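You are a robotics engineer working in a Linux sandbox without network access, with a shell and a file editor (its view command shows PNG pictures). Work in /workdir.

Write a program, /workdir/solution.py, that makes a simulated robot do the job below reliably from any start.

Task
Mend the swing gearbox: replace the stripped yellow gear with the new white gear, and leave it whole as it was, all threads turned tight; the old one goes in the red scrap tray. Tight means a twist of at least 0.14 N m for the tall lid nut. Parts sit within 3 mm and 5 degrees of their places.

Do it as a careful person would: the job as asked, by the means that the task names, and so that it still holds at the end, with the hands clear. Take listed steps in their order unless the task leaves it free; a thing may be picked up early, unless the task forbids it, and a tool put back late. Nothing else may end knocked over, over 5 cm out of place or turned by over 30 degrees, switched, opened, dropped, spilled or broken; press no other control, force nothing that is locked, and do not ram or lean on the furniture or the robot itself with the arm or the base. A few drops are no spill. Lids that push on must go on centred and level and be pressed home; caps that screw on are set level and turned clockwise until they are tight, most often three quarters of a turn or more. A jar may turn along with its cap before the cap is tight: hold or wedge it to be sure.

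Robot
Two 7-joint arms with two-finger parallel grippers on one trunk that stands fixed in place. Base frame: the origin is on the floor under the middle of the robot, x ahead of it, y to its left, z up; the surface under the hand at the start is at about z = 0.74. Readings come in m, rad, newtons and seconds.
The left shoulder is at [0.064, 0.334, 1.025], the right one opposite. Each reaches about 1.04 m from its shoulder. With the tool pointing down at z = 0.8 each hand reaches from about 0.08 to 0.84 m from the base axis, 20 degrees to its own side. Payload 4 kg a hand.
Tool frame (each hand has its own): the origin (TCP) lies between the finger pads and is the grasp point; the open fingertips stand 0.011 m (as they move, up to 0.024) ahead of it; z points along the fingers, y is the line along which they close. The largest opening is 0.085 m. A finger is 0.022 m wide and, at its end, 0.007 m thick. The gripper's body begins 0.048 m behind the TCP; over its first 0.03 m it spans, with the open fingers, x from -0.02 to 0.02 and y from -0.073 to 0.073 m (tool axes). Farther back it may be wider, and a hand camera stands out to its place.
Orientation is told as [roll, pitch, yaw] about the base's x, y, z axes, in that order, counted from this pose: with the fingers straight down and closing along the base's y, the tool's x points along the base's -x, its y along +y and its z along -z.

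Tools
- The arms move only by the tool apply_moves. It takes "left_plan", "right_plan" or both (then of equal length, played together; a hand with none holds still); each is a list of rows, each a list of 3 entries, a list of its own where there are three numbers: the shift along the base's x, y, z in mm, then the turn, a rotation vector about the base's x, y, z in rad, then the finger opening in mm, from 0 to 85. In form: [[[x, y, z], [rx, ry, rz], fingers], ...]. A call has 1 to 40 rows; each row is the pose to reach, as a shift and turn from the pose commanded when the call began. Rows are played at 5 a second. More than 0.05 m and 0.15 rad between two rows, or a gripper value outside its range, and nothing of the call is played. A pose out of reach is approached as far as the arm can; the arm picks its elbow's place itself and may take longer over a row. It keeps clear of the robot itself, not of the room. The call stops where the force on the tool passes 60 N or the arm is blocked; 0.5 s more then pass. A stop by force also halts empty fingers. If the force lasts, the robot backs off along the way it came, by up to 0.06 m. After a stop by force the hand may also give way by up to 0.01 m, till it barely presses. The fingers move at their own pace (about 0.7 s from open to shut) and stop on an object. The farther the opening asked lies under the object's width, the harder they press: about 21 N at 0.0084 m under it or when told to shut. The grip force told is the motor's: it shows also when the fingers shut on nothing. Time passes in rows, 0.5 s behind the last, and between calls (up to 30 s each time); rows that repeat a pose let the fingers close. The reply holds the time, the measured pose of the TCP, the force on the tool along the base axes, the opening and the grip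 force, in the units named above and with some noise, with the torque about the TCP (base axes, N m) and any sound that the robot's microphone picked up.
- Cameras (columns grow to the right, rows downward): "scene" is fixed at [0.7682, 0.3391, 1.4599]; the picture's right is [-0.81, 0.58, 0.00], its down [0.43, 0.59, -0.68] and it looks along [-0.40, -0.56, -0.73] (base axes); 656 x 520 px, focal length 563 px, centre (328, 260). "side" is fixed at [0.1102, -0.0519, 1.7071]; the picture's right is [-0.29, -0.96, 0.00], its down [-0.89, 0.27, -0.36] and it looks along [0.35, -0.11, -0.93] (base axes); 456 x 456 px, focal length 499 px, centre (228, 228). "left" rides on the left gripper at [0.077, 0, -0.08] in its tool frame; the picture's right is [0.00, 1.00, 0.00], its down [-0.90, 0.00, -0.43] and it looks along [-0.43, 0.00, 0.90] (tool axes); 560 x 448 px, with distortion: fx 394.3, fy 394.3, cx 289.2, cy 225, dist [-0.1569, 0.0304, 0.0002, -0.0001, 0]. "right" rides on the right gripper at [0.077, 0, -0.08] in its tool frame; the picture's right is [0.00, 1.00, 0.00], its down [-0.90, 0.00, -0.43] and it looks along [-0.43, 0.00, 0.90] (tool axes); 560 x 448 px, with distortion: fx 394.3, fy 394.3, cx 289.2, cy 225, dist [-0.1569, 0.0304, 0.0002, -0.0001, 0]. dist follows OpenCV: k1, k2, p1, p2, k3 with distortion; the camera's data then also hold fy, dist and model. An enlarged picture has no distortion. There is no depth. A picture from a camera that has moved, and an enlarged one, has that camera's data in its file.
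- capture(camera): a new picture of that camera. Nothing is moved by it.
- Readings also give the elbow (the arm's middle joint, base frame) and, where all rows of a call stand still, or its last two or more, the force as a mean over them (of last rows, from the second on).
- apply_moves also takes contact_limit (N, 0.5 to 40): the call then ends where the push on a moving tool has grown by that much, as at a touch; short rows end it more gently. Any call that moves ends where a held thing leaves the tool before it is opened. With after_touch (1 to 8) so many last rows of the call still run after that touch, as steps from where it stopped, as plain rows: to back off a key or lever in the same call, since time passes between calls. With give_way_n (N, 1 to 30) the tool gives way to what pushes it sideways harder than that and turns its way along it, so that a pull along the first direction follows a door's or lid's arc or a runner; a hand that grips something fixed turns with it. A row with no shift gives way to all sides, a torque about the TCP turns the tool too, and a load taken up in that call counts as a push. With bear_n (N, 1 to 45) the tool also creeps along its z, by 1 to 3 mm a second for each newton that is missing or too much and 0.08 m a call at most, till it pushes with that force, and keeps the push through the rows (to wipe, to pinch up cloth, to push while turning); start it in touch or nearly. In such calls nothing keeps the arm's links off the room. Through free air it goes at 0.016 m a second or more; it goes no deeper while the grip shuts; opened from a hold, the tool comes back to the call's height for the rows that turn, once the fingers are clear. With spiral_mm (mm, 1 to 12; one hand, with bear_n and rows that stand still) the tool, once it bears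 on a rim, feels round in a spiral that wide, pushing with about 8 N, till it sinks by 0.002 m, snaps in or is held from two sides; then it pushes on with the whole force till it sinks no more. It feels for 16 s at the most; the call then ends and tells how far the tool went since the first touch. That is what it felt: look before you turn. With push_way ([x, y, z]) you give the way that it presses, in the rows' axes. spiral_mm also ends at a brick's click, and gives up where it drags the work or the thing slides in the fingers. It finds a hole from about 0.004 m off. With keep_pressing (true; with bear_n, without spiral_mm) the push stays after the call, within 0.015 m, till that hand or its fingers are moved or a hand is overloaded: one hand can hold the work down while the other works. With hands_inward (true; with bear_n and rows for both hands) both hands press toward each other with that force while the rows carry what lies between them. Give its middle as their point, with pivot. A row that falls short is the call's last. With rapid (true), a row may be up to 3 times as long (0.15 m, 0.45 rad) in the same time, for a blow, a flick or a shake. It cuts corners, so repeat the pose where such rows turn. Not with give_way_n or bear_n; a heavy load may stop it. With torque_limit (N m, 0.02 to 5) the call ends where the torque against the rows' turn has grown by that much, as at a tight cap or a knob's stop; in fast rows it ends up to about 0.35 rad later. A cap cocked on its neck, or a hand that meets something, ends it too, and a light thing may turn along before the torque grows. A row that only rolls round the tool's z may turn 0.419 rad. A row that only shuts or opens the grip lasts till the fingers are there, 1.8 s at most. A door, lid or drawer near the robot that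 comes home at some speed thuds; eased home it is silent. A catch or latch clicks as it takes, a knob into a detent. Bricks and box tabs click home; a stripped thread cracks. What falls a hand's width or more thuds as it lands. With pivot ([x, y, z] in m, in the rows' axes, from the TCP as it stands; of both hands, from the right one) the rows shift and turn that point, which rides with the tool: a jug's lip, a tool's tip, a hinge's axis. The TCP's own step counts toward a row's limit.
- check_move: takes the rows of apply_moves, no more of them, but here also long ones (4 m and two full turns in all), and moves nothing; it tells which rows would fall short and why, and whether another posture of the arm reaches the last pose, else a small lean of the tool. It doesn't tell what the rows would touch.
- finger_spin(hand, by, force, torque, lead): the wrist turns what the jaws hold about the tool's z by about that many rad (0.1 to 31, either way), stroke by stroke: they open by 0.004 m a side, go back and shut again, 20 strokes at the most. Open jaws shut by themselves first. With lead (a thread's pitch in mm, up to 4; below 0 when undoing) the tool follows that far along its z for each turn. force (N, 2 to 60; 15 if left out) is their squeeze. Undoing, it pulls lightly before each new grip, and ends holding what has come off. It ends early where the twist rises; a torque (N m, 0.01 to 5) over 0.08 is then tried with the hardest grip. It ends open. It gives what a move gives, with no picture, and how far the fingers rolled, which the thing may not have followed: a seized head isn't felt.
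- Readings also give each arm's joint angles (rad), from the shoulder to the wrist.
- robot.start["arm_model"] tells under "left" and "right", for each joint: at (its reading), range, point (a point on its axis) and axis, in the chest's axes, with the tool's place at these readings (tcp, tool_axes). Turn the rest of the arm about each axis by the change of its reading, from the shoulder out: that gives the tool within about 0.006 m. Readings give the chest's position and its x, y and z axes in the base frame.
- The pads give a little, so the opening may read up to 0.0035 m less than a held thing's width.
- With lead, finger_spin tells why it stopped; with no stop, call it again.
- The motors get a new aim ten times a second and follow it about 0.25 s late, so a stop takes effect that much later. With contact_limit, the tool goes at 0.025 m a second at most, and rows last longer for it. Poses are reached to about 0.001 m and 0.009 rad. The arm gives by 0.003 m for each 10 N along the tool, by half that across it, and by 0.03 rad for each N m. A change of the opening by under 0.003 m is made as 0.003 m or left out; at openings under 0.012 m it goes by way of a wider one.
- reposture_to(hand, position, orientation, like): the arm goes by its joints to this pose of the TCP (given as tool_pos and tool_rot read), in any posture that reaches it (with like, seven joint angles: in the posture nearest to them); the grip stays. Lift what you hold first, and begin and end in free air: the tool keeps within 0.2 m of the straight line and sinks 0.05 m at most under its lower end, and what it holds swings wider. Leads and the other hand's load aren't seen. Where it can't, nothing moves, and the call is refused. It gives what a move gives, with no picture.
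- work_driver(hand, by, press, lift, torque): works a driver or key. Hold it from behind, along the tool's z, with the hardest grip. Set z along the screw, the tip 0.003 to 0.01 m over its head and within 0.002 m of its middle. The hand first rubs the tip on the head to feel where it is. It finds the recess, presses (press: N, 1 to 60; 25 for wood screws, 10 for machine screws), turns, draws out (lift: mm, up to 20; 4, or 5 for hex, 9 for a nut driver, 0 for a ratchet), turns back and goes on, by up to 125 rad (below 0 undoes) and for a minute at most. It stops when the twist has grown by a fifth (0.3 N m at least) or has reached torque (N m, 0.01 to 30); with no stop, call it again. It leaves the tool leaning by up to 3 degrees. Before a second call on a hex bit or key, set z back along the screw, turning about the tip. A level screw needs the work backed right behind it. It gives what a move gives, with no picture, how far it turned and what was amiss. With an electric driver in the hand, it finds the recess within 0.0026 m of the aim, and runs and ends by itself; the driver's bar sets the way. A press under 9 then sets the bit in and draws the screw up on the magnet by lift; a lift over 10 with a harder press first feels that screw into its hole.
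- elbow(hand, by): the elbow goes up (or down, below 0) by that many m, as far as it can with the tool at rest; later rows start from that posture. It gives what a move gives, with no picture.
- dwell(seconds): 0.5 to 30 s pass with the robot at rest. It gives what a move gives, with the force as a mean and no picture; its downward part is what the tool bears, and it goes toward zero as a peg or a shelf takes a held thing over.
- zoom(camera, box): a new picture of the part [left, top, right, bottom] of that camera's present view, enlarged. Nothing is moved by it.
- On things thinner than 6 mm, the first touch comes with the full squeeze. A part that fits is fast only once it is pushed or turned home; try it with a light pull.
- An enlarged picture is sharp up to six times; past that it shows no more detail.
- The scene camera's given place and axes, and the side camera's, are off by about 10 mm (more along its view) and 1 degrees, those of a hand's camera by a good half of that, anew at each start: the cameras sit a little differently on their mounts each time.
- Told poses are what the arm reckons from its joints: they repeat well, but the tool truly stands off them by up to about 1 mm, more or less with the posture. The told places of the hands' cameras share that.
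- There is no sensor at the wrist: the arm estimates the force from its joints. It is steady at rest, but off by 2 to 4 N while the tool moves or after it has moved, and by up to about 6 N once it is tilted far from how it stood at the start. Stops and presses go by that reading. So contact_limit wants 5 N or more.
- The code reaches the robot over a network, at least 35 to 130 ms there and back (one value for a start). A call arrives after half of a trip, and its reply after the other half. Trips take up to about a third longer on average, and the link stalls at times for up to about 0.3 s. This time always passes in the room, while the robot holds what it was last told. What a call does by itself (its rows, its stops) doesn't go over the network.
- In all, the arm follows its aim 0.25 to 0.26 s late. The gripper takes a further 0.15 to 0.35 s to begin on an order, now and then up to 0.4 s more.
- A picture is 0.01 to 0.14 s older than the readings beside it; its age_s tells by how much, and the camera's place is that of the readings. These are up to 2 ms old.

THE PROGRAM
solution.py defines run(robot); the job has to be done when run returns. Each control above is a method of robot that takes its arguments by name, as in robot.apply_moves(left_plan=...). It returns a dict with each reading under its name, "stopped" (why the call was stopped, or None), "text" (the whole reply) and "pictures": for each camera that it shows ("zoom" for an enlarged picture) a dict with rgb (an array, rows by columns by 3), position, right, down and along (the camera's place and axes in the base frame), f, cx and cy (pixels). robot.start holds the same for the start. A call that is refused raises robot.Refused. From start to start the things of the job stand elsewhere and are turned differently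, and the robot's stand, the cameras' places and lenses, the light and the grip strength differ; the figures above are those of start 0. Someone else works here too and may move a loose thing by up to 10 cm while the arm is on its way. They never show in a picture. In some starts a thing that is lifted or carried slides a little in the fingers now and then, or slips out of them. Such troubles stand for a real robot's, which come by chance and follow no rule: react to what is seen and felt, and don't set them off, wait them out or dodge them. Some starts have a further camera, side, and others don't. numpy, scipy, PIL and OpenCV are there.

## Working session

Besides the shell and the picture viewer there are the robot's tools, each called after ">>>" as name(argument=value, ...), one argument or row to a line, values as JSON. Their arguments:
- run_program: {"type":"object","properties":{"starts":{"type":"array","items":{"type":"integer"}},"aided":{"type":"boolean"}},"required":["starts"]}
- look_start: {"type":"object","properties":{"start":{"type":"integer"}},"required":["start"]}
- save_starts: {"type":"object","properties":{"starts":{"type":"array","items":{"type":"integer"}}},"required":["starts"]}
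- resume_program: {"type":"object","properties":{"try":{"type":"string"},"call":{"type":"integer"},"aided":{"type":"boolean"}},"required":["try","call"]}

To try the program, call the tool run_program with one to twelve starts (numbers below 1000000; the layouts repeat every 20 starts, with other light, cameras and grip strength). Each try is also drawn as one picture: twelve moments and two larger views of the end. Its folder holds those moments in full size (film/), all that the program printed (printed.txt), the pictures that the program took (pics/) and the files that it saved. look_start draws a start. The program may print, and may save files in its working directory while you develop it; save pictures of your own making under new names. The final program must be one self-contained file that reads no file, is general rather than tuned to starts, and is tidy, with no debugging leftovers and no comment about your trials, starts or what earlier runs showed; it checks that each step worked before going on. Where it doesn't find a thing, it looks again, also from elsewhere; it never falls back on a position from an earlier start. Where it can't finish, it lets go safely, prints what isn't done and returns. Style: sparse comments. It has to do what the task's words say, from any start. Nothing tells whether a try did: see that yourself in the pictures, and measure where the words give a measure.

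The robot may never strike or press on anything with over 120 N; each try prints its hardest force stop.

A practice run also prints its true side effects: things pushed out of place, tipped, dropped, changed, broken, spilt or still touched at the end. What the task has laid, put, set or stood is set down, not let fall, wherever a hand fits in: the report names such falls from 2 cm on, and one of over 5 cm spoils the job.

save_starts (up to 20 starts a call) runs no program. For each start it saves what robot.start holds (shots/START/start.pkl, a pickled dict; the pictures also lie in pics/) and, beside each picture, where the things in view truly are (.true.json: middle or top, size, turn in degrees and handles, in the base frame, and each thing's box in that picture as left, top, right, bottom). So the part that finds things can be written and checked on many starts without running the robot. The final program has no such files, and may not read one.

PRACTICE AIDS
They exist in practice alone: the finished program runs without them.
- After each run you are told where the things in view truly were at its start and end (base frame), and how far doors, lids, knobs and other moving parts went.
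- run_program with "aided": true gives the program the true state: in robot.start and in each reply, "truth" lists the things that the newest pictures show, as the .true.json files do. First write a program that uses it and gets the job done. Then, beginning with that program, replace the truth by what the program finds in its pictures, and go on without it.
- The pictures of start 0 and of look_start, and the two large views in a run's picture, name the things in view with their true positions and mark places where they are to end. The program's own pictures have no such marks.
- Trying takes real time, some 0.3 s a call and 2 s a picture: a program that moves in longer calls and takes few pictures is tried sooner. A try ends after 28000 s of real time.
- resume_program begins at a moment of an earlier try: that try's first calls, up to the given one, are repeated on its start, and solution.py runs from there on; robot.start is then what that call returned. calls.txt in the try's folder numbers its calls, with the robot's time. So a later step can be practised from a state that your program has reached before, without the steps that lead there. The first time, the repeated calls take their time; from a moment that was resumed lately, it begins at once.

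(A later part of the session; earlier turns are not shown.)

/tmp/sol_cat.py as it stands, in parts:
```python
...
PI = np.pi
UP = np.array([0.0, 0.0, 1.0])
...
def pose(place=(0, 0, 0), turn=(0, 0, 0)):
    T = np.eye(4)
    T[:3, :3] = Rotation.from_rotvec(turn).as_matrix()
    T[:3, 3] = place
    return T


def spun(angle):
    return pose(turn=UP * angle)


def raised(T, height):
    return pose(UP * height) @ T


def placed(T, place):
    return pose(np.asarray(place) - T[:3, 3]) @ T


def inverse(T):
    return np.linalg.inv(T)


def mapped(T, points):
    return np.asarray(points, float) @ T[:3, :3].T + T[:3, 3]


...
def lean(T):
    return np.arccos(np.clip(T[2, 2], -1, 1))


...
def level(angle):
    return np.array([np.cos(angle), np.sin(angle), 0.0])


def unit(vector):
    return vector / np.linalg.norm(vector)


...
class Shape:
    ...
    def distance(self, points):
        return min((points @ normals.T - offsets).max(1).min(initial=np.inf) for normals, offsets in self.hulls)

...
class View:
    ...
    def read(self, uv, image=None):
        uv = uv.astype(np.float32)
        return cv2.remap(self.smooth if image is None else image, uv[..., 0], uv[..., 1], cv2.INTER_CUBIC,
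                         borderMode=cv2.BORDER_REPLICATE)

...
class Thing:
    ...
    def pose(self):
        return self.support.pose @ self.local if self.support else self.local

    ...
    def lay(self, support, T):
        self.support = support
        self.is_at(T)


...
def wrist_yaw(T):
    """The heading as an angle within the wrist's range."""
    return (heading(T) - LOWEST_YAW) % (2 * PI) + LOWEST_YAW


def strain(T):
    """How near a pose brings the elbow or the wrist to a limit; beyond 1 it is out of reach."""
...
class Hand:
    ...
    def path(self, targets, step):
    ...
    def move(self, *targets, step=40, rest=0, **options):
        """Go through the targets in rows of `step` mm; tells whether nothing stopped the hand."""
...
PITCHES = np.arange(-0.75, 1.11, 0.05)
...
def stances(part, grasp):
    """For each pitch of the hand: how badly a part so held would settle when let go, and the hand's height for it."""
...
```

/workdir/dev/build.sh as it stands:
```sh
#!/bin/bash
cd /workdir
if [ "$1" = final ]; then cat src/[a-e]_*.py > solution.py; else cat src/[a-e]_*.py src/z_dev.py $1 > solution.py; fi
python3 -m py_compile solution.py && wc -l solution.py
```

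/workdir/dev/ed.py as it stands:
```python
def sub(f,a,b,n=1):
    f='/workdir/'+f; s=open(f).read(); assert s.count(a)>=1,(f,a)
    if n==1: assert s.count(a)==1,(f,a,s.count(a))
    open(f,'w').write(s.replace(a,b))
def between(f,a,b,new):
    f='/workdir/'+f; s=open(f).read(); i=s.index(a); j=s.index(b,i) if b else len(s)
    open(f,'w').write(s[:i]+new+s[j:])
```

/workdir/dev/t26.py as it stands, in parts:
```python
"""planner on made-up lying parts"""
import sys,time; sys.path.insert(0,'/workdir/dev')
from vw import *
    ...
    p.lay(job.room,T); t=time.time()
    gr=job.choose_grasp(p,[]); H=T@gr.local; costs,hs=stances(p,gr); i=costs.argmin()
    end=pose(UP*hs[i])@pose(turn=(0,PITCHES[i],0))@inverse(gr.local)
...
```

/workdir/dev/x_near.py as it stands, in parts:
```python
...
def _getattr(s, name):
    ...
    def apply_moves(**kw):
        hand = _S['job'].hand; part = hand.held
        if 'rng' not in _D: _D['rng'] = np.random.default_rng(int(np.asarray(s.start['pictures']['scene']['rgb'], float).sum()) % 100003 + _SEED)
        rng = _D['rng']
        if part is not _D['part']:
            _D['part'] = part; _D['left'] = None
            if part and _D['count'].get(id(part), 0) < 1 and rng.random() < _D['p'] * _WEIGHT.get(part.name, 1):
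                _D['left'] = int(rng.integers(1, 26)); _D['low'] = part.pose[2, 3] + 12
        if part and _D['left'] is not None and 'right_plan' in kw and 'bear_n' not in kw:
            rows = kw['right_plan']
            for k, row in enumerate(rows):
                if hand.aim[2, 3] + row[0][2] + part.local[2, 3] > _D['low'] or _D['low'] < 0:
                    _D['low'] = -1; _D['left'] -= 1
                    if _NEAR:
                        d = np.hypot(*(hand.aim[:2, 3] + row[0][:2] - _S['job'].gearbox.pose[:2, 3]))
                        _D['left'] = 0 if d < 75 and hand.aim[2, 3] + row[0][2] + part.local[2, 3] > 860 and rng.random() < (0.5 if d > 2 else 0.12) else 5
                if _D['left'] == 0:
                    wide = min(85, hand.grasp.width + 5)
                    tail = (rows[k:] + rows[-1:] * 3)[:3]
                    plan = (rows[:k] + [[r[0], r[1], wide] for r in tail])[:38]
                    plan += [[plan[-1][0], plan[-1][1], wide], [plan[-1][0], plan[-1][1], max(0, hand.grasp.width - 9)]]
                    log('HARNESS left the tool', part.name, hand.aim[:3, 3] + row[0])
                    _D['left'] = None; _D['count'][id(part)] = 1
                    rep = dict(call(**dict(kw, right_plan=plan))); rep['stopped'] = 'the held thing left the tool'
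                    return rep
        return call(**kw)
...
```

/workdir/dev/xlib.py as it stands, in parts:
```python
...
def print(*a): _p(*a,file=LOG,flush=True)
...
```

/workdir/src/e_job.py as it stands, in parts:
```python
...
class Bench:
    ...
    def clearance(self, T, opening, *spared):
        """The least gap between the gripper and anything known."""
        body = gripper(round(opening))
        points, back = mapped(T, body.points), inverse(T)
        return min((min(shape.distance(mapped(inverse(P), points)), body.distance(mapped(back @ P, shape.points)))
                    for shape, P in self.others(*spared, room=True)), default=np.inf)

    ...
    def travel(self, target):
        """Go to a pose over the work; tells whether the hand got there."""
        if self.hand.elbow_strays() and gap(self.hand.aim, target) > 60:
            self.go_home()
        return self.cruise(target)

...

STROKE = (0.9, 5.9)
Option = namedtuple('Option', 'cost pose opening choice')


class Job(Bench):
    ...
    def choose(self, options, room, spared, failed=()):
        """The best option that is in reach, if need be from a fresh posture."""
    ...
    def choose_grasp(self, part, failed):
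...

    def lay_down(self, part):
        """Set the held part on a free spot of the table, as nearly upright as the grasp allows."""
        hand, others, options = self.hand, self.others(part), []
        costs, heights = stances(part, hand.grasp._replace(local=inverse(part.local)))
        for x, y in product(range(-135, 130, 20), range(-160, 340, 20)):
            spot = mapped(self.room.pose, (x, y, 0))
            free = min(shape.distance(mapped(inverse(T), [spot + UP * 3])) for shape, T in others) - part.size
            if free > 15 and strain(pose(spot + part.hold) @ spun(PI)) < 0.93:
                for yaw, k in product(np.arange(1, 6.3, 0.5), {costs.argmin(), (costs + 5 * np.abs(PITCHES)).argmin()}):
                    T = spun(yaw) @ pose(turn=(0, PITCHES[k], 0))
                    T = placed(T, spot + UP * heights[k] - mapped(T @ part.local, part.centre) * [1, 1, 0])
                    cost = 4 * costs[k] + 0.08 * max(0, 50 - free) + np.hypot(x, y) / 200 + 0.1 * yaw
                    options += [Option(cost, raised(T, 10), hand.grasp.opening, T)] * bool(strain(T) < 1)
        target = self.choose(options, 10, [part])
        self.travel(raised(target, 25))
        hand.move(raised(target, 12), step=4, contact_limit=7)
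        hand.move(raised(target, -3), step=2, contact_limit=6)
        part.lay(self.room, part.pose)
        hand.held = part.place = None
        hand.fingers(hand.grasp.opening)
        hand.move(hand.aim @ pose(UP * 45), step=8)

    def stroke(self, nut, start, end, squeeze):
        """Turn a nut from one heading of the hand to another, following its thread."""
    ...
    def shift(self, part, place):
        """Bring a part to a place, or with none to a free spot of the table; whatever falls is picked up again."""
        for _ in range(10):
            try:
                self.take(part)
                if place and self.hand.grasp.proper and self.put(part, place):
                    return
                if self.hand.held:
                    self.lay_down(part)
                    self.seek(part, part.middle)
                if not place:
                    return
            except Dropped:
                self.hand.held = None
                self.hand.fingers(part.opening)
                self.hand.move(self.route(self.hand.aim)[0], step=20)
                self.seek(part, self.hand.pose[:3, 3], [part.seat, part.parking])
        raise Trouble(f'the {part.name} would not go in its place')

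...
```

```bash
cd /workdir; cat > /tmp/e5.py <<'EOF'
import sys; sys.path.insert(0,'/workdir/dev')
from ed import *
between('src/e_job.py','    def lay_down(self','        self.travel(raised(target, 25))','''    def choose_spot(self, part):
        """The hand's pose for setting the held part down on free table: upright, or else handy for the next grasp."""
        grasp, others, options = self.hand.grasp, self.others(part), []
        costs, heights = stances(part, grasp._replace(local=inverse(part.local)))
        for x, y in product(range(-135, 130, 20), range(-160, 340, 20)):
            spot = mapped(self.room.pose, (x, y, 0))
            free = min(shape.distance(mapped(inverse(T), [spot + UP * 3])) for shape, T in others) - part.size
            if free > 15 and strain(pose(spot + part.hold) @ spun(PI)) < 0.93:
                for yaw, k in product(np.arange(1, 6.3, 0.5), {costs.argmin(), (costs + 5 * np.abs(PITCHES)).argmin()}):
                    T = spun(yaw) @ pose(turn=(0, PITCHES[k], 0))
                    T = placed(T, spot + UP * heights[k] - mapped(T @ part.local, part.centre) * [1, 1, 0])
                    awkward = (costs[k] > 1) * (1.5 * (T @ part.local)[:3, 2] @ level(HANDY_YAW) + 0.04 * max(0, 90 - free))
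                    cost = 4 * costs[k] + awkward + 0.08 * max(0, 50 - free) + np.hypot(x, y) / 200 + 0.1 * yaw
                    options += [Option(cost, raised(T, 10), grasp.opening, T)] * bool(strain(T) < 1)
        return self.choose(options, 10, [part])

    def lay_down(self, part):
        hand, target = self.hand, self.choose_spot(part)
''')
sub('src/e_job.py',"STROKE = (0.9, 5.9)\n","STROKE = (0.9, 5.9)\nHANDY_YAW = 2.3\n")
EOF
python3 /tmp/e5.py; python3 - <<'EOF'
s=open('/workdir/dev/t26.py').read()
s=s[:s.index("    gr=job.choose_grasp")]+'''    out=[]
    for cycle in range(5):
        try: gr=job.choose_grasp(p,[])
        except Trouble: out.append('TROUBLE'); break
        if gr.proper: out.append('DONE'); break
        H=p.pose@gr.local; clr=job.clearance(H,gr.opening)
        p.support=None; p.local=inverse(gr.local); job.hand.grasp=gr
        Q=job.choose_spot(p); E=Q@p.local; rest,h=min(p.rests,key=lambda r:abs(r[0]-lean(E)))
        out.append('[w%.0f l%.2f y%.1f c%.1f -> %s l%.2f y%.1f s%.2f t%.2f]'%(gr.width,lean(H),wrist_yaw(H),clr,(Q-job.room.pose)[:2,3].round(),lean(Q),wrist_yaw(Q),strain(Q),lean(E)))
        ax=np.cross(UP,E[:3,2])+1e-9; mid=mapped(E,p.centre); mid[2]=job.room.pose[2,3]+h
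        N=pose(turn=unit(ax)*(rest-lean(E)))@E; p.lay(job.room,placed(N,mid-N[:3,:3]@p.centre))
    print(kind,(c-job.gearbox.pose[:3,3]).round(),*out,'%.0fs'%(time.time()-t),flush=True)
'''
open('/workdir/dev/t27.py','w').write(s)
EOF
OMP_NUM_THREADS=1 python3 dev/t27.py spring,knob 8 & (OMP_NUM_THREADS=1 python3 dev/t27.py nut 6;  OMP_NUM_THREADS=1 python3 dev/t27.py knob,nut,new 2 2; OMP_NUM_THREADS=1 python3 dev/t27.py lid 2 1) > /tmp/o2; wait; cat /tmp/o2
```

```text
spring [  4. 278.   7.] [w14 l0.00 y2.5 c2.2 -> [-94.  -3.] l1.10 y1.5 s0.75 t0.47] DONE 2s
spring [-23. 222.  19.] [w14 l0.00 y4.1 c1.7 -> [-94.  -6.] l1.10 y1.5 s0.75 t0.47] DONE 1s
spring [76. 92.  7.] [w14 l0.00 y5.2 c0.5 -> [-132.   24.] l0.00 y4.0 s0.83 t1.57] [w14 l0.00 y2.4 c2.2 -> [-94.  -6.] l1.10 y1.5 s0.75 t0.47] DONE 4s
spring [-14. -90.   7.] [w14 l0.00 y4.1 c0.6 -> [-137.   25.] l0.00 y2.0 s0.84 t1.57] [w14 l0.00 y2.0 c2.2 -> [-94.  -6.] l1.10 y1.5 s0.75 t0.47] DONE 4s
spring [-89. -32.   7.] [w14 l0.00 y6.3 c2.2 -> [-94.  -6.] l1.10 y1.5 s0.75 t0.47] DONE 2s
spring [-66.  68.   7.] [w14 l0.00 y1.4 c2.2 -> [-94.  -6.] l1.10 y1.5 s0.75 t0.47] DONE 2s
spring [138. 176.   7.] [w14 l0.00 y5.0 c2.2 -> [-94.  -6.] l1.10 y1.5 s0.75 t0.47] DONE 1s
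spring [-67. -78.   7.] [w14 l0.00 y1.4 c2.2 -> [-94.  -6.] l1.10 y1.5 s0.75 t0.47] DONE 2s
knob [  5. -98.  10.] [w25 l0.30 y3.9 c-0.2 -> [-135.   15.] l0.00 y1.5 s0.86 t1.57] [w20 l0.15 y3.1 c0.8 -> [-130.   -4.] l0.15 y2.5 s0.85 t1.57] [w20 l0.45 y2.5 c0.8 -> [-114.   16.] l1.10 y1.5 s0.77 t0.02] DONE 18s
knob [ 83. 126.  10.] [w25 l0.00 y2.6 c3.1 -> [-135.   20.] l0.00 y4.0 s0.85 t1.57] [w20 l0.45 y2.4 c0.8 -> [-114.   16.] l1.10 y1.5 s0.77 t0.02] DONE 5s
knob [-138.   88.   10.] [w20 l0.75 y1.3 c0.8 -> [-129.  -13.] l0.75 y2.0 s0.83 t0.07] DONE 1s
knob [106. 117.  10.] [w25 l0.15 y1.6 c1.6 -> [-135.   20.] l0.00 y1.5 s0.85 t1.57] [w25 l0.00 y1.5 c3.1 -> [-135.   20.] l0.00 y1.5 s0.85 t1.57] [w25 l0.00 y1.5 c3.1 -> [-135.   20.] l0.00 y1.5 s0.85 t1.57] [w25 l0.00 y1.5 c3.1 -> [-135.   20.] l0.00 y1.5 s0.85 t1.57] [w25 l0.00 y1.5 c3.1 -> [-135.   20.] l0.00 y1.5 s0.85 t1.57] 7s
knob [  3. 189.  22.] [w20 l0.45 y2.5 c0.3 -> [-114.   16.] l1.10 y1.5 s0.77 t0.02] DONE 2s
knob [ 96. 157.  10.] [w20 l0.75 y3.4 c0.8 -> [-129.  -13.] l0.75 y2.0 s0.83 t0.07] DONE 2s
knob [ -93. -113.   10.] [w20 l0.15 y3.8 c1.5 -> [-134.   19.] l0.15 y5.5 s0.83 t1.57] [w20 l0.45 y2.4 c0.8 -> [-114.   16.] l1.10 y1.5 s0.77 t0.02] DONE 4s
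knob [108. 244.  10.] [w20 l0.00 y1.4 c3.1 -> [-132.   17.] l0.00 y5.5 s0.85 t1.57] [w20 l0.45 y2.4 c0.8 -> [-114.   16.] l1.10 y1.5 s0.77 t0.02] DONE 2s
nut [  4. 278.   8.] [w11 l0.30 y2.5 c1.9 -> [-114.   -1.] l1.10 y1.5 s0.74 t0.02] DONE 5s
nut [-23. 222.  20.] [w20 l0.30 y4.1 c0.3 -> [-114.   14.] l1.10 y1.5 s0.77 t0.02] DONE 2s
nut [76. 92.  8.] [w40 l0.15 y2.1 c-3.6 -> [-135.   25.] l0.00 y1.5 s0.83 t1.57] [w11 l0.30 y3.1 c1.9 -> [-114.   -1.] l1.10 y1.5 s0.74 t0.02] DONE 11s
nut [-14. -90.   8.] [w11 l0.00 y4.1 c1.3 -> [-137.   25.] l0.00 y2.0 s0.84 t1.42] [w20 l0.75 y2.0 c1.5 -> [-114.   14.] l0.65 y1.5 s0.74 t0.02] DONE 10s
nut [-89. -32.   8.] [w20 l0.00 y3.1 c0.8 -> [-129.   14.] l0.00 y5.5 s0.85 t1.42] [w20 l0.30 y2.4 c0.8 -> [-114.   14.] l1.10 y1.5 s0.77 t0.02] DONE 5s
nut [-66.  68.   8.] [w11 l0.30 y1.4 c0.8 -> [-114.   -1.] l1.10 y1.5 s0.74 t0.02] DONE 4s
knob [  4. 278.  12.] [w20 l0.30 y1.7 c0.7 -> [-140.   11.] l1.10 y2.0 s0.65 t1.74] [w20 l0.75 y2.0 c0.8 -> [-114.   15.] l0.80 y1.5 s0.74 t0.02] DONE 3s
knob [-23. 222.  24.] [w20 l0.30 y1.5 c0.2 -> [-140.   11.] l1.10 y2.0 s0.65 t1.74] [w20 l0.75 y2.0 c0.8 -> [-114.   15.] l0.80 y1.5 s0.74 t0.02] DONE 3s
nut [76. 92. 20.] [w11 l0.60 y4.2 c3.0 -> [-141.   13.] l1.10 y2.0 s0.65 t1.44] [w20 l0.75 y2.0 c1.5 -> [-114.   14.] l0.65 y1.5 s0.74 t0.02] DONE 13s
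nut [-14. -90.  20.] [w11 l0.30 y1.7 c2.5 -> [-141.   14.] l1.10 y2.0 s0.65 t1.74] [w20 l0.75 y2.0 c1.5 -> [-114.   14.] l0.65 y1.5 s0.74 t0.02] DONE 6s
new [-89. -32.  11.] [w32 l1.06 y3.1 c1.6 -> [-128.  -16.] l0.75 y2.0 s0.82 t0.42] DONE 3s
new [-66.  68.  11.] [w32 l0.26 y1.3 c1.3 -> [-114.    1.] l1.10 y1.5 s0.74 t0.97] [w32 l0.15 y1.5 c4.7 -> [-115.    4.] l0.45 y1.5 s0.74 t0.32] [w32 l0.00 y1.5 c2.6 -> [-115.    5.] l0.15 y1.5 s0.74 t0.47] [w32 l0.00 y1.5 c2.6 -> [-115.    5.] l0.15 y1.5 s0.74 t0.47] [w32 l0.00 y1.5 c2.6 -> [-115.    5.] l0.15 y1.5 s0.74 t0.47] 20s
lid [  4. 278.  18.] [w46 l0.15 y2.5 c0.3 -> [-141.   14.] l1.10 y2.0 s0.67 t1.89] [w46 l0.75 y2.0 c7.1 -> [-134.    7.] l0.80 y1.5 s0.74 t0.02] DONE 3s
lid [-23. 222.  30.] [w46 l0.45 y4.1 c5.0 -> [-139.   10.] l1.10 y2.0 s0.67 t1.59] [w46 l0.75 y2.0 c7.1 -> [-134.    7.] l0.80 y1.5 s0.74 t0.02] DONE 1s
```

```bash
cd /workdir; cat > /tmp/e6.py <<'EOF'
import sys; sys.path.insert(0,'/workdir/dev')
from ed import *
sub('src/e_job.py',"HANDY_YAW = 2.3\n","")
between('src/e_job.py','                    awkward = ','                    options +=','''                    cost = 4 * costs[k] + 0.08 * max(0, 50 - free) + np.hypot(x, y) / 200 + 0.1 * yaw
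                    if costs[k] > 1:
                        x_foot, y_foot = -(T @ part.local)[:2, 2]
                        righting = pose(spot + UP * 25) @ spun(np.arctan2(y_foot, x_foot)) @ pose(turn=(0, -0.45, 0))
                        cost += 20 * max(0, strain(righting) - 0.8) + 0.4 * abs(wrist_yaw(righting) - 2) + 0.04 * max(0, 90 - free)
''')
EOF
python3 /tmp/e6.py; sed -i 's/rest,h=min(p.rests,key/rest,h=min([r for r in p.rests if not 0<r[0]<1],key/' dev/t27.py
OMP_NUM_THREADS=1 python3 dev/t27.py knob 16 & (OMP_NUM_THREADS=1 python3 dev/t27.py nut 8;  OMP_NUM_THREADS=1 python3 dev/t27.py knob,nut,new 2 2; OMP_NUM_THREADS=1 python3 dev/t27.py lid 4 2) > /tmp/o2; wait; cat /tmp/o2
```

```text
knob [  4. 278.  10.] [w20 l0.45 y2.5 c1.0 -> [-114.   -3.] l1.10 y1.5 s0.74 t0.02] DONE 3s
knob [-23. 222.  22.] [w20 l0.45 y4.1 c0.3 -> [-114.   16.] l1.10 y1.5 s0.77 t0.02] DONE 1s
knob [76. 92. 10.] [w25 l0.60 y2.1 c0.1 -> [-135.   20.] l0.00 y1.5 s0.84 t1.57] [w25 l0.00 y1.5 c3.1 -> [-135.   20.] l0.00 y1.5 s0.85 t1.57] [w25 l0.00 y1.5 c3.1 -> [-135.   20.] l0.00 y1.5 s0.85 t1.57] [w25 l0.00 y1.5 c3.1 -> [-135.   20.] l0.00 y1.5 s0.85 t1.57] [w25 l0.00 y1.5 c3.1 -> [-135.   20.] l0.00 y1.5 s0.85 t1.57] 16s
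knob [-14. -90.  10.] [w20 l0.30 y1.0 c-0.9 -> [-133.   18.] l0.30 y5.5 s0.78 t1.57] [w20 l0.45 y2.4 c0.8 -> [-114.   16.] l1.10 y1.5 s0.77 t0.02] DONE 13s
knob [-89. -32.  10.] [w20 l0.00 y3.1 c3.1 -> [-132.   17.] l0.00 y5.5 s0.85 t1.57] [w20 l0.45 y2.4 c0.8 -> [-114.   16.] l1.10 y1.5 s0.77 t0.02] DONE 3s
knob [-66.  68.  10.] [w20 l0.00 y1.4 c2.9 -> [-132.   18.] l0.00 y2.5 s0.84 t1.57] [w20 l0.75 y5.6 c0.4 -> [-129.  -13.] l0.75 y2.0 s0.83 t0.07] DONE 5s
knob [138. 176.  10.] [w20 l0.45 y5.0 c0.8 -> [-114.   16.] l1.10 y1.5 s0.77 t0.02] DONE 1s
knob [-67. -78.  10.] [w20 l0.00 y1.4 c3.1 -> [-132.   18.] l0.00 y2.5 s0.84 t1.57] [w20 l0.75 y5.6 c0.4 -> [-129.  -13.] l0.75 y2.0 s0.83 t0.07] DONE 5s
knob [  5. -98.  10.] [w25 l0.30 y3.9 c-0.2 -> [-135.   15.] l0.00 y1.5 s0.86 t1.57] [w20 l0.15 y3.1 c0.8 -> [-130.   -4.] l0.15 y2.5 s0.85 t1.57] [w20 l0.45 y2.5 c0.8 -> [-114.   16.] l1.10 y1.5 s0.77 t0.02] DONE 16s
knob [ 83. 126.  10.] [w25 l0.00 y2.6 c3.1 -> [-135.   20.] l0.00 y4.0 s0.85 t1.57] [w20 l0.45 y2.4 c0.8 -> [-114.   16.] l1.10 y1.5 s0.77 t0.02] DONE 5s
knob [-138.   88.   10.] [w20 l0.75 y1.3 c0.8 -> [-129.  -13.] l0.75 y2.0 s0.83 t0.07] DONE 1s
knob [106. 117.  10.] [w25 l0.15 y1.6 c1.6 -> [-135.   20.] l0.00 y1.5 s0.85 t1.57] [w25 l0.00 y1.5 c3.1 -> [-135.   20.] l0.00 y1.5 s0.85 t1.57] [w25 l0.00 y1.5 c3.1 -> [-135.   20.] l0.00 y1.5 s0.85 t1.57] [w25 l0.00 y1.5 c3.1 -> [-135.   20.] l0.00 y1.5 s0.85 t1.57] [w25 l0.00 y1.5 c3.1 -> [-135.   20.] l0.00 y1.5 s0.85 t1.57] 7s
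knob [  3. 189.  22.] [w20 l0.45 y2.5 c0.3 -> [-114.   16.] l1.10 y1.5 s0.77 t0.02] DONE 2s
knob [ 96. 157.  10.] [w20 l0.75 y3.4 c0.8 -> [-129.  -13.] l0.75 y2.0 s0.83 t0.07] DONE 2s
knob [ -93. -113.   10.] [w20 l0.15 y3.8 c1.5 -> [-134.   19.] l0.15 y5.5 s0.83 t1.57] [w20 l0.45 y2.4 c0.8 -> [-114.   16.] l1.10 y1.5 s0.77 t0.02] DONE 4s
knob [108. 244.  10.] [w20 l0.00 y1.4 c3.1 -> [-132.   17.] l0.00 y5.5 s0.85 t1.57] [w20 l0.45 y2.4 c0.8 -> [-114.   16.] l1.10 y1.5 s0.77 t0.02] DONE 3s
nut [  4. 278.   8.] [w11 l0.30 y2.5 c1.9 -> [-114.   -1.] l1.10 y1.5 s0.74 t0.02] DONE 5s
nut [-23. 222.  20.] [w20 l0.30 y4.1 c0.3 -> [-114.   14.] l1.10 y1.5 s0.77 t0.02] DONE 2s
nut [76. 92.  8.] [w40 l0.15 y2.1 c-3.6 -> [-135.   25.] l0.00 y1.5 s0.83 t1.57] [w11 l0.30 y3.1 c1.9 -> [-114.   -1.] l1.10 y1.5 s0.74 t0.02] DONE 11s
nut [-14. -90.   8.] [w11 l0.00 y4.1 c1.3 -> [-139.   23.] l0.00 y2.5 s0.85 t1.42] [w20 l0.30 y2.5 c0.8 -> [-114.   14.] l1.10 y1.5 s0.77 t0.02] DONE 10s
nut [-89. -32.   8.] [w20 l0.00 y3.1 c0.8 -> [-129.   14.] l0.00 y5.5 s0.85 t1.42] [w20 l0.30 y2.4 c0.8 -> [-114.   14.] l1.10 y1.5 s0.77 t0.02] DONE 5s
nut [-66.  68.   8.] [w11 l0.30 y1.4 c0.8 -> [-114.   -1.] l1.10 y1.5 s0.74 t0.02] DONE 4s
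nut [138. 176.   8.] [w20 l0.30 y5.0 c0.8 -> [-114.   14.] l1.10 y1.5 s0.77 t0.02] DONE 2s
nut [-67. -78.   8.] [w20 l0.00 y1.4 c0.8 -> [-124.   12.] l0.00 y2.5 s0.84 t1.42] [w20 l0.30 y2.5 c0.8 -> [-114.   14.] l1.10 y1.5 s0.77 t0.02] DONE 5s
knob [  4. 278.  12.] [w20 l0.30 y1.7 c0.7 -> [-145.    7.] l1.10 y2.5 s0.53 t1.74] [w20 l0.45 y2.5 c0.8 -> [-114.   16.] l1.10 y1.5 s0.77 t0.02] DONE 3s
knob [-23. 222.  24.] [w20 l0.30 y1.5 c0.2 -> [-145.    7.] l1.10 y2.5 s0.53 t1.74] [w20 l0.45 y2.5 c0.8 -> [-114.   16.] l1.10 y1.5 s0.77 t0.02] DONE 3s
nut [76. 92. 20.] [w11 l0.60 y4.2 c3.0 -> [-147.    9.] l1.10 y2.5 s0.53 t1.44] [w20 l0.30 y2.5 c0.8 -> [-114.   14.] l1.10 y1.5 s0.77 t0.02] DONE 13s
nut [-14. -90.  20.] [w11 l0.30 y1.7 c2.5 -> [-147.    9.] l1.10 y2.5 s0.53 t1.74] [w20 l0.30 y2.5 c0.8 -> [-114.   14.] l1.10 y1.5 s0.77 t0.02] DONE 7s
new [-89. -32.  11.] [w32 l1.06 y3.1 c1.6 -> [-128.  -16.] l0.75 y2.0 s0.82 t0.42] DONE 3s
new [-66.  68.  11.] [w32 l0.26 y1.3 c1.3 -> [-114.    1.] l1.10 y1.5 s0.74 t0.97] DONE 4s
lid [  4. 278.  23.] [w46 l0.45 y2.5 c0.1 -> [-134.   12.] l1.10 y1.5 s0.75 t0.02] DONE 1s
lid [-23. 222.  35.] [w46 l0.45 y4.1 c7.1 -> [-134.    9.] l1.10 y1.5 s0.75 t0.02] DONE 0s
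lid [-51. 205.  35.] [w46 l0.45 y3.5 c7.1 -> [-134.    9.] l1.10 y1.5 s0.75 t0.02] DONE 0s
lid [-71. 188.  35.] [w46 l0.45 y3.3 c7.1 -> [-134.    9.] l1.10 y1.5 s0.75 t0.02] DONE 0s
```

```bash
cd /workdir; cat > /tmp/e7.py <<'EOF'
import sys; sys.path.insert(0,'/workdir/dev')
from ed import *
sub('src/e_job.py',"0.4 * abs(wrist_yaw(righting) - 2)","2 * abs(x_foot)")
sub('src/e_job.py',"def choose_spot(self, part):","def choose_spot(self, part, used):")
sub('src/e_job.py',"        return self.choose(options, 10, [part])\n","        return self.choose(options, 10, [part], used)\n")
sub('src/e_job.py',"""    def lay_down(self, part):
        hand, target = self.hand, self.choose_spot(part)
""","""    def lay_down(self, part, used=()):
        \"\"\"Set the held part on the table, in another way than with the `used` poses; returns the hand's pose.\"\"\"
        hand, target = self.hand, self.choose_spot(part, used)
""")
sub('src/e_job.py',"""        hand.move(hand.aim @ pose(UP * 45), step=8)
""","""        hand.move(hand.aim @ pose(UP * 45), step=8)
        return target
""")
sub('src/e_job.py',"""        for _ in range(10):
            try:""","""        used = []
        for _ in range(10):
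            try:""")
sub('src/e_job.py',"                    self.lay_down(part)\n","                    used.append(self.lay_down(part, used))\n")
EOF
python3 /tmp/e7.py; sed -i 's/Q=job.choose_spot(p);/Q=job.choose_spot(p,used); used.append(Q);/; s/    out=\[\]/    out=[]; used=[]/' dev/t27.py
OMP_NUM_THREADS=1 python3 dev/t27.py knob 16 & (OMP_NUM_THREADS=1 python3 dev/t27.py nut 8;  OMP_NUM_THREADS=1 python3 dev/t27.py knob,nut,new 2 2; OMP_NUM_THREADS=1 python3 dev/t27.py lid 2 1;  OMP_NUM_THREADS=1 python3 dev/t27.py spring 5) > /tmp/o2; wait; cat /tmp/o2
```

```text
knob [  4. 278.  10.] [w20 l0.45 y2.5 c1.0 -> [-114.   -3.] l1.10 y1.5 s0.74 t0.02] DONE 3s
knob [-23. 222.  22.] [w20 l0.45 y4.1 c0.3 -> [-114.   16.] l1.10 y1.5 s0.77 t0.02] DONE 1s
knob [76. 92. 10.] [w25 l0.60 y2.1 c0.1 -> [-135.   20.] l0.00 y3.0 s0.84 t1.57] [w20 l0.46 y4.6 c1.4 -> [-114.   -1.] l1.10 y1.5 s0.74 t0.02] DONE 10s
knob [-14. -90.  10.] [w20 l0.30 y1.0 c-0.9 -> [-134.   29.] l0.00 y1.5 s0.81 t1.87] [w20 l0.75 y1.5 c0.8 -> [-129.  -13.] l0.75 y2.0 s0.83 t0.07] DONE 12s
knob [-89. -32.  10.] [w20 l0.00 y3.1 c3.1 -> [-135.   24.] l0.00 y1.5 s0.83 t1.57] [w20 l0.75 y1.5 c0.8 -> [-129.  -13.] l0.75 y2.0 s0.83 t0.07] DONE 3s
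knob [-66.  68.  10.] [w20 l0.00 y1.4 c2.9 -> [-134.   24.] l0.00 y4.5 s0.83 t1.57] [w20 l0.75 y1.4 c0.8 -> [-129.  -13.] l0.75 y2.0 s0.83 t0.07] DONE 4s
knob [138. 176.  10.] [w20 l0.45 y5.0 c0.8 -> [-114.   16.] l1.10 y1.5 s0.77 t0.02] DONE 1s
knob [-67. -78.  10.] [w20 l0.00 y1.4 c3.1 -> [-134.   24.] l0.00 y4.5 s0.83 t1.57] [w20 l0.75 y1.4 c0.8 -> [-129.  -13.] l0.75 y2.0 s0.83 t0.07] DONE 3s
knob [  5. -98.  10.] [w25 l0.30 y3.9 c-0.2 -> [-130.   19.] l0.00 y3.0 s0.83 t1.57] [w20 l0.75 y1.4 c1.5 -> [-128.  -15.] l0.75 y2.0 s0.83 t0.07] DONE 13s
knob [ 83. 126.  10.] [w25 l0.00 y2.6 c3.1 -> [-135.   20.] l0.00 y6.0 s0.85 t1.57] [w20 l0.75 y1.3 c0.8 -> [-129.  -13.] l0.75 y2.0 s0.83 t0.07] DONE 3s
knob [-138.   88.   10.] [w20 l0.75 y1.3 c0.8 -> [-129.  -13.] l0.75 y2.0 s0.83 t0.07] DONE 1s
knob [106. 117.  10.] [w25 l0.15 y1.6 c1.6 -> [-135.   20.] l0.00 y3.0 s0.85 t1.57] [w20 l0.76 y1.4 c1.1 -> [-128.  -15.] l0.75 y2.0 s0.82 t0.07] DONE 2s
knob [  3. 189.  22.] [w20 l0.45 y2.5 c0.3 -> [-114.   16.] l1.10 y1.5 s0.77 t0.02] DONE 2s
knob [ 96. 157.  10.] [w20 l0.75 y3.4 c0.8 -> [-129.  -13.] l0.75 y2.0 s0.83 t0.07] DONE 2s
knob [ -93. -113.   10.] [w20 l0.15 y3.8 c1.5 -> [-135.   24.] l0.00 y1.5 s0.83 t1.72] [w20 l0.75 y1.5 c0.8 -> [-129.  -13.] l0.75 y2.0 s0.83 t0.07] DONE 2s
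knob [108. 244.  10.] [w20 l0.00 y1.4 c3.1 -> [-135.   24.] l0.00 y1.5 s0.83 t1.57] [w20 l0.75 y1.5 c0.8 -> [-129.  -13.] l0.75 y2.0 s0.83 t0.07] DONE 2s
nut [  4. 278.   8.] [w11 l0.30 y2.5 c1.9 -> [-114.   -1.] l1.10 y1.5 s0.74 t0.02] DONE 4s
nut [-23. 222.  20.] [w20 l0.30 y4.1 c0.3 -> [-114.   14.] l1.10 y1.5 s0.77 t0.02] DONE 2s
nut [76. 92.  8.] [w40 l0.15 y2.1 c-3.6 -> [-140.   20.] l0.00 y3.0 s0.86 t1.57] [w20 l0.30 y4.6 c0.8 -> [-114.   14.] l1.10 y1.5 s0.77 t0.02] DONE 9s
nut [-14. -90.   8.] [w11 l0.00 y4.1 c1.3 -> [-136.   15.] l0.00 y4.5 s0.86 t1.42] [w20 l0.30 y4.5 c0.8 -> [-114.   14.] l1.10 y1.5 s0.77 t0.02] DONE 10s
nut [-89. -32.   8.] [w20 l0.00 y3.1 c0.8 -> [-134.   29.] l0.00 y1.5 s0.82 t1.42] [w20 l0.30 y4.6 c0.8 -> [-114.   14.] l1.10 y1.5 s0.77 t0.02] DONE 4s
nut [-66.  68.   8.] [w11 l0.30 y1.4 c0.8 -> [-114.   -1.] l1.10 y1.5 s0.74 t0.02] DONE 4s
nut [138. 176.   8.] [w20 l0.30 y5.0 c0.8 -> [-114.   14.] l1.10 y1.5 s0.77 t0.02] DONE 2s
nut [-67. -78.   8.] [w20 l0.00 y1.4 c0.8 -> [-132.   13.] l0.00 y4.5 s0.86 t1.42] [w20 l0.30 y4.5 c0.8 -> [-114.   14.] l1.10 y1.5 s0.77 t0.02] DONE 5s
knob [  4. 278.  12.] [w20 l0.30 y1.7 c0.7 -> [-131.    8.] l1.10 y5.0 s0.74 t1.74] [w20 l0.75 y1.9 c0.8 -> [-129.  -13.] l0.75 y2.0 s0.83 t0.07] DONE 3s
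knob [-23. 222.  24.] [w20 l0.30 y1.5 c0.2 -> [-131.    8.] l1.10 y5.0 s0.74 t1.74] [w20 l0.75 y1.9 c0.8 -> [-129.  -13.] l0.75 y2.0 s0.83 t0.07] DONE 3s
nut [76. 92. 20.] [w11 l0.60 y4.2 c3.0 -> [-131.    6.] l1.10 y5.0 s0.74 t1.44] [w20 l0.30 y5.0 c0.8 -> [-114.   14.] l1.10 y1.5 s0.77 t0.02] DONE 11s
nut [-14. -90.  20.] [w11 l0.30 y1.7 c2.5 -> [-131.    5.] l1.10 y5.0 s0.73 t1.74] [w20 l0.30 y5.0 c0.8 -> [-114.   14.] l1.10 y1.5 s0.77 t0.02] DONE 6s
new [-89. -32.  11.] [w32 l1.06 y3.1 c1.6 -> [-128.  -16.] l0.75 y2.0 s0.82 t0.42] DONE 2s
new [-66.  68.  11.] [w32 l0.26 y1.3 c1.3 -> [-114.    1.] l1.10 y1.5 s0.74 t0.97] DONE 4s
lid [  4. 278.  18.] [w46 l0.15 y2.5 c0.3 -> [-148.    9.] l1.10 y2.5 s0.55 t1.89] [w46 l0.45 y2.5 c7.1 -> [-134.    9.] l1.10 y1.5 s0.75 t0.02] DONE 2s
lid [-23. 222.  30.] [w46 l0.45 y4.1 c5.0 -> [-144.    6.] l1.10 y2.5 s0.55 t1.59] [w46 l0.45 y2.5 c7.1 -> [-134.    9.] l1.10 y1.5 s0.75 t0.02] DONE 1s
spring [  4. 278.   7.] [w14 l0.00 y2.5 c2.2 -> [-94.  -3.] l1.10 y1.5 s0.75 t0.47] DONE 2s
spring [-23. 222.  19.] [w14 l0.00 y4.1 c1.7 -> [-94.  -6.] l1.10 y1.5 s0.75 t0.47] DONE 1s
spring [76. 92.  7.] [w14 l0.00 y5.2 c0.5 -> [-140.   21.] l0.00 y6.0 s0.86 t1.57] [w14 l0.00 y4.4 c2.2 -> [-94.  -6.] l1.10 y1.5 s0.75 t0.47] DONE 3s
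spring [-14. -90.   7.] [w14 l0.00 y4.1 c0.6 -> [-136.   15.] l0.00 y4.5 s0.86 t1.57] [w14 l0.00 y4.5 c2.2 -> [-94.  -6.] l1.10 y1.5 s0.75 t0.47] DONE 3s
spring [-89. -32.   7.] [w14 l0.00 y6.3 c2.2 -> [-94.  -6.] l1.10 y1.5 s0.75 t0.47] DONE 2s
```

```bash
cd /workdir; sed -i 's/^_NEAR = True; _SEED.*//' dev/x_near.py; cp dev/x_near.py dev/x_spring.py; sed -i "s/_D\['count'\].get(id(part), 0) < 1/_D['count'].get(id(part), 0) < _MAX.get(part.name, 1) and hand.grasp.proper/; s/_D\['count'\]\[id(part)\] = 1/_D['count'][id(part)] = _D['count'].get(id(part), 0) + 1/; s/_D\['left'\] = int(rng.integers(1, 26));/_D['left'] = int(rng.integers(1, 16)); globals()['_NEAR'] = rng.random() < 0.5;/" dev/x_spring.py; echo "_SEED = 2; _D['p'] = 1; _WEIGHT = {'spring': 0.8, 'lid nut': 0.1, 'knob': 0.15, 'lid': 0.1, 'old gear': 0.1, 'new gear': 0.1}; _MAX = {'spring': 2}" >> dev/x_spring.py; dev/build.sh dev/x_spring.py
```

```text
1562 solution.py
```

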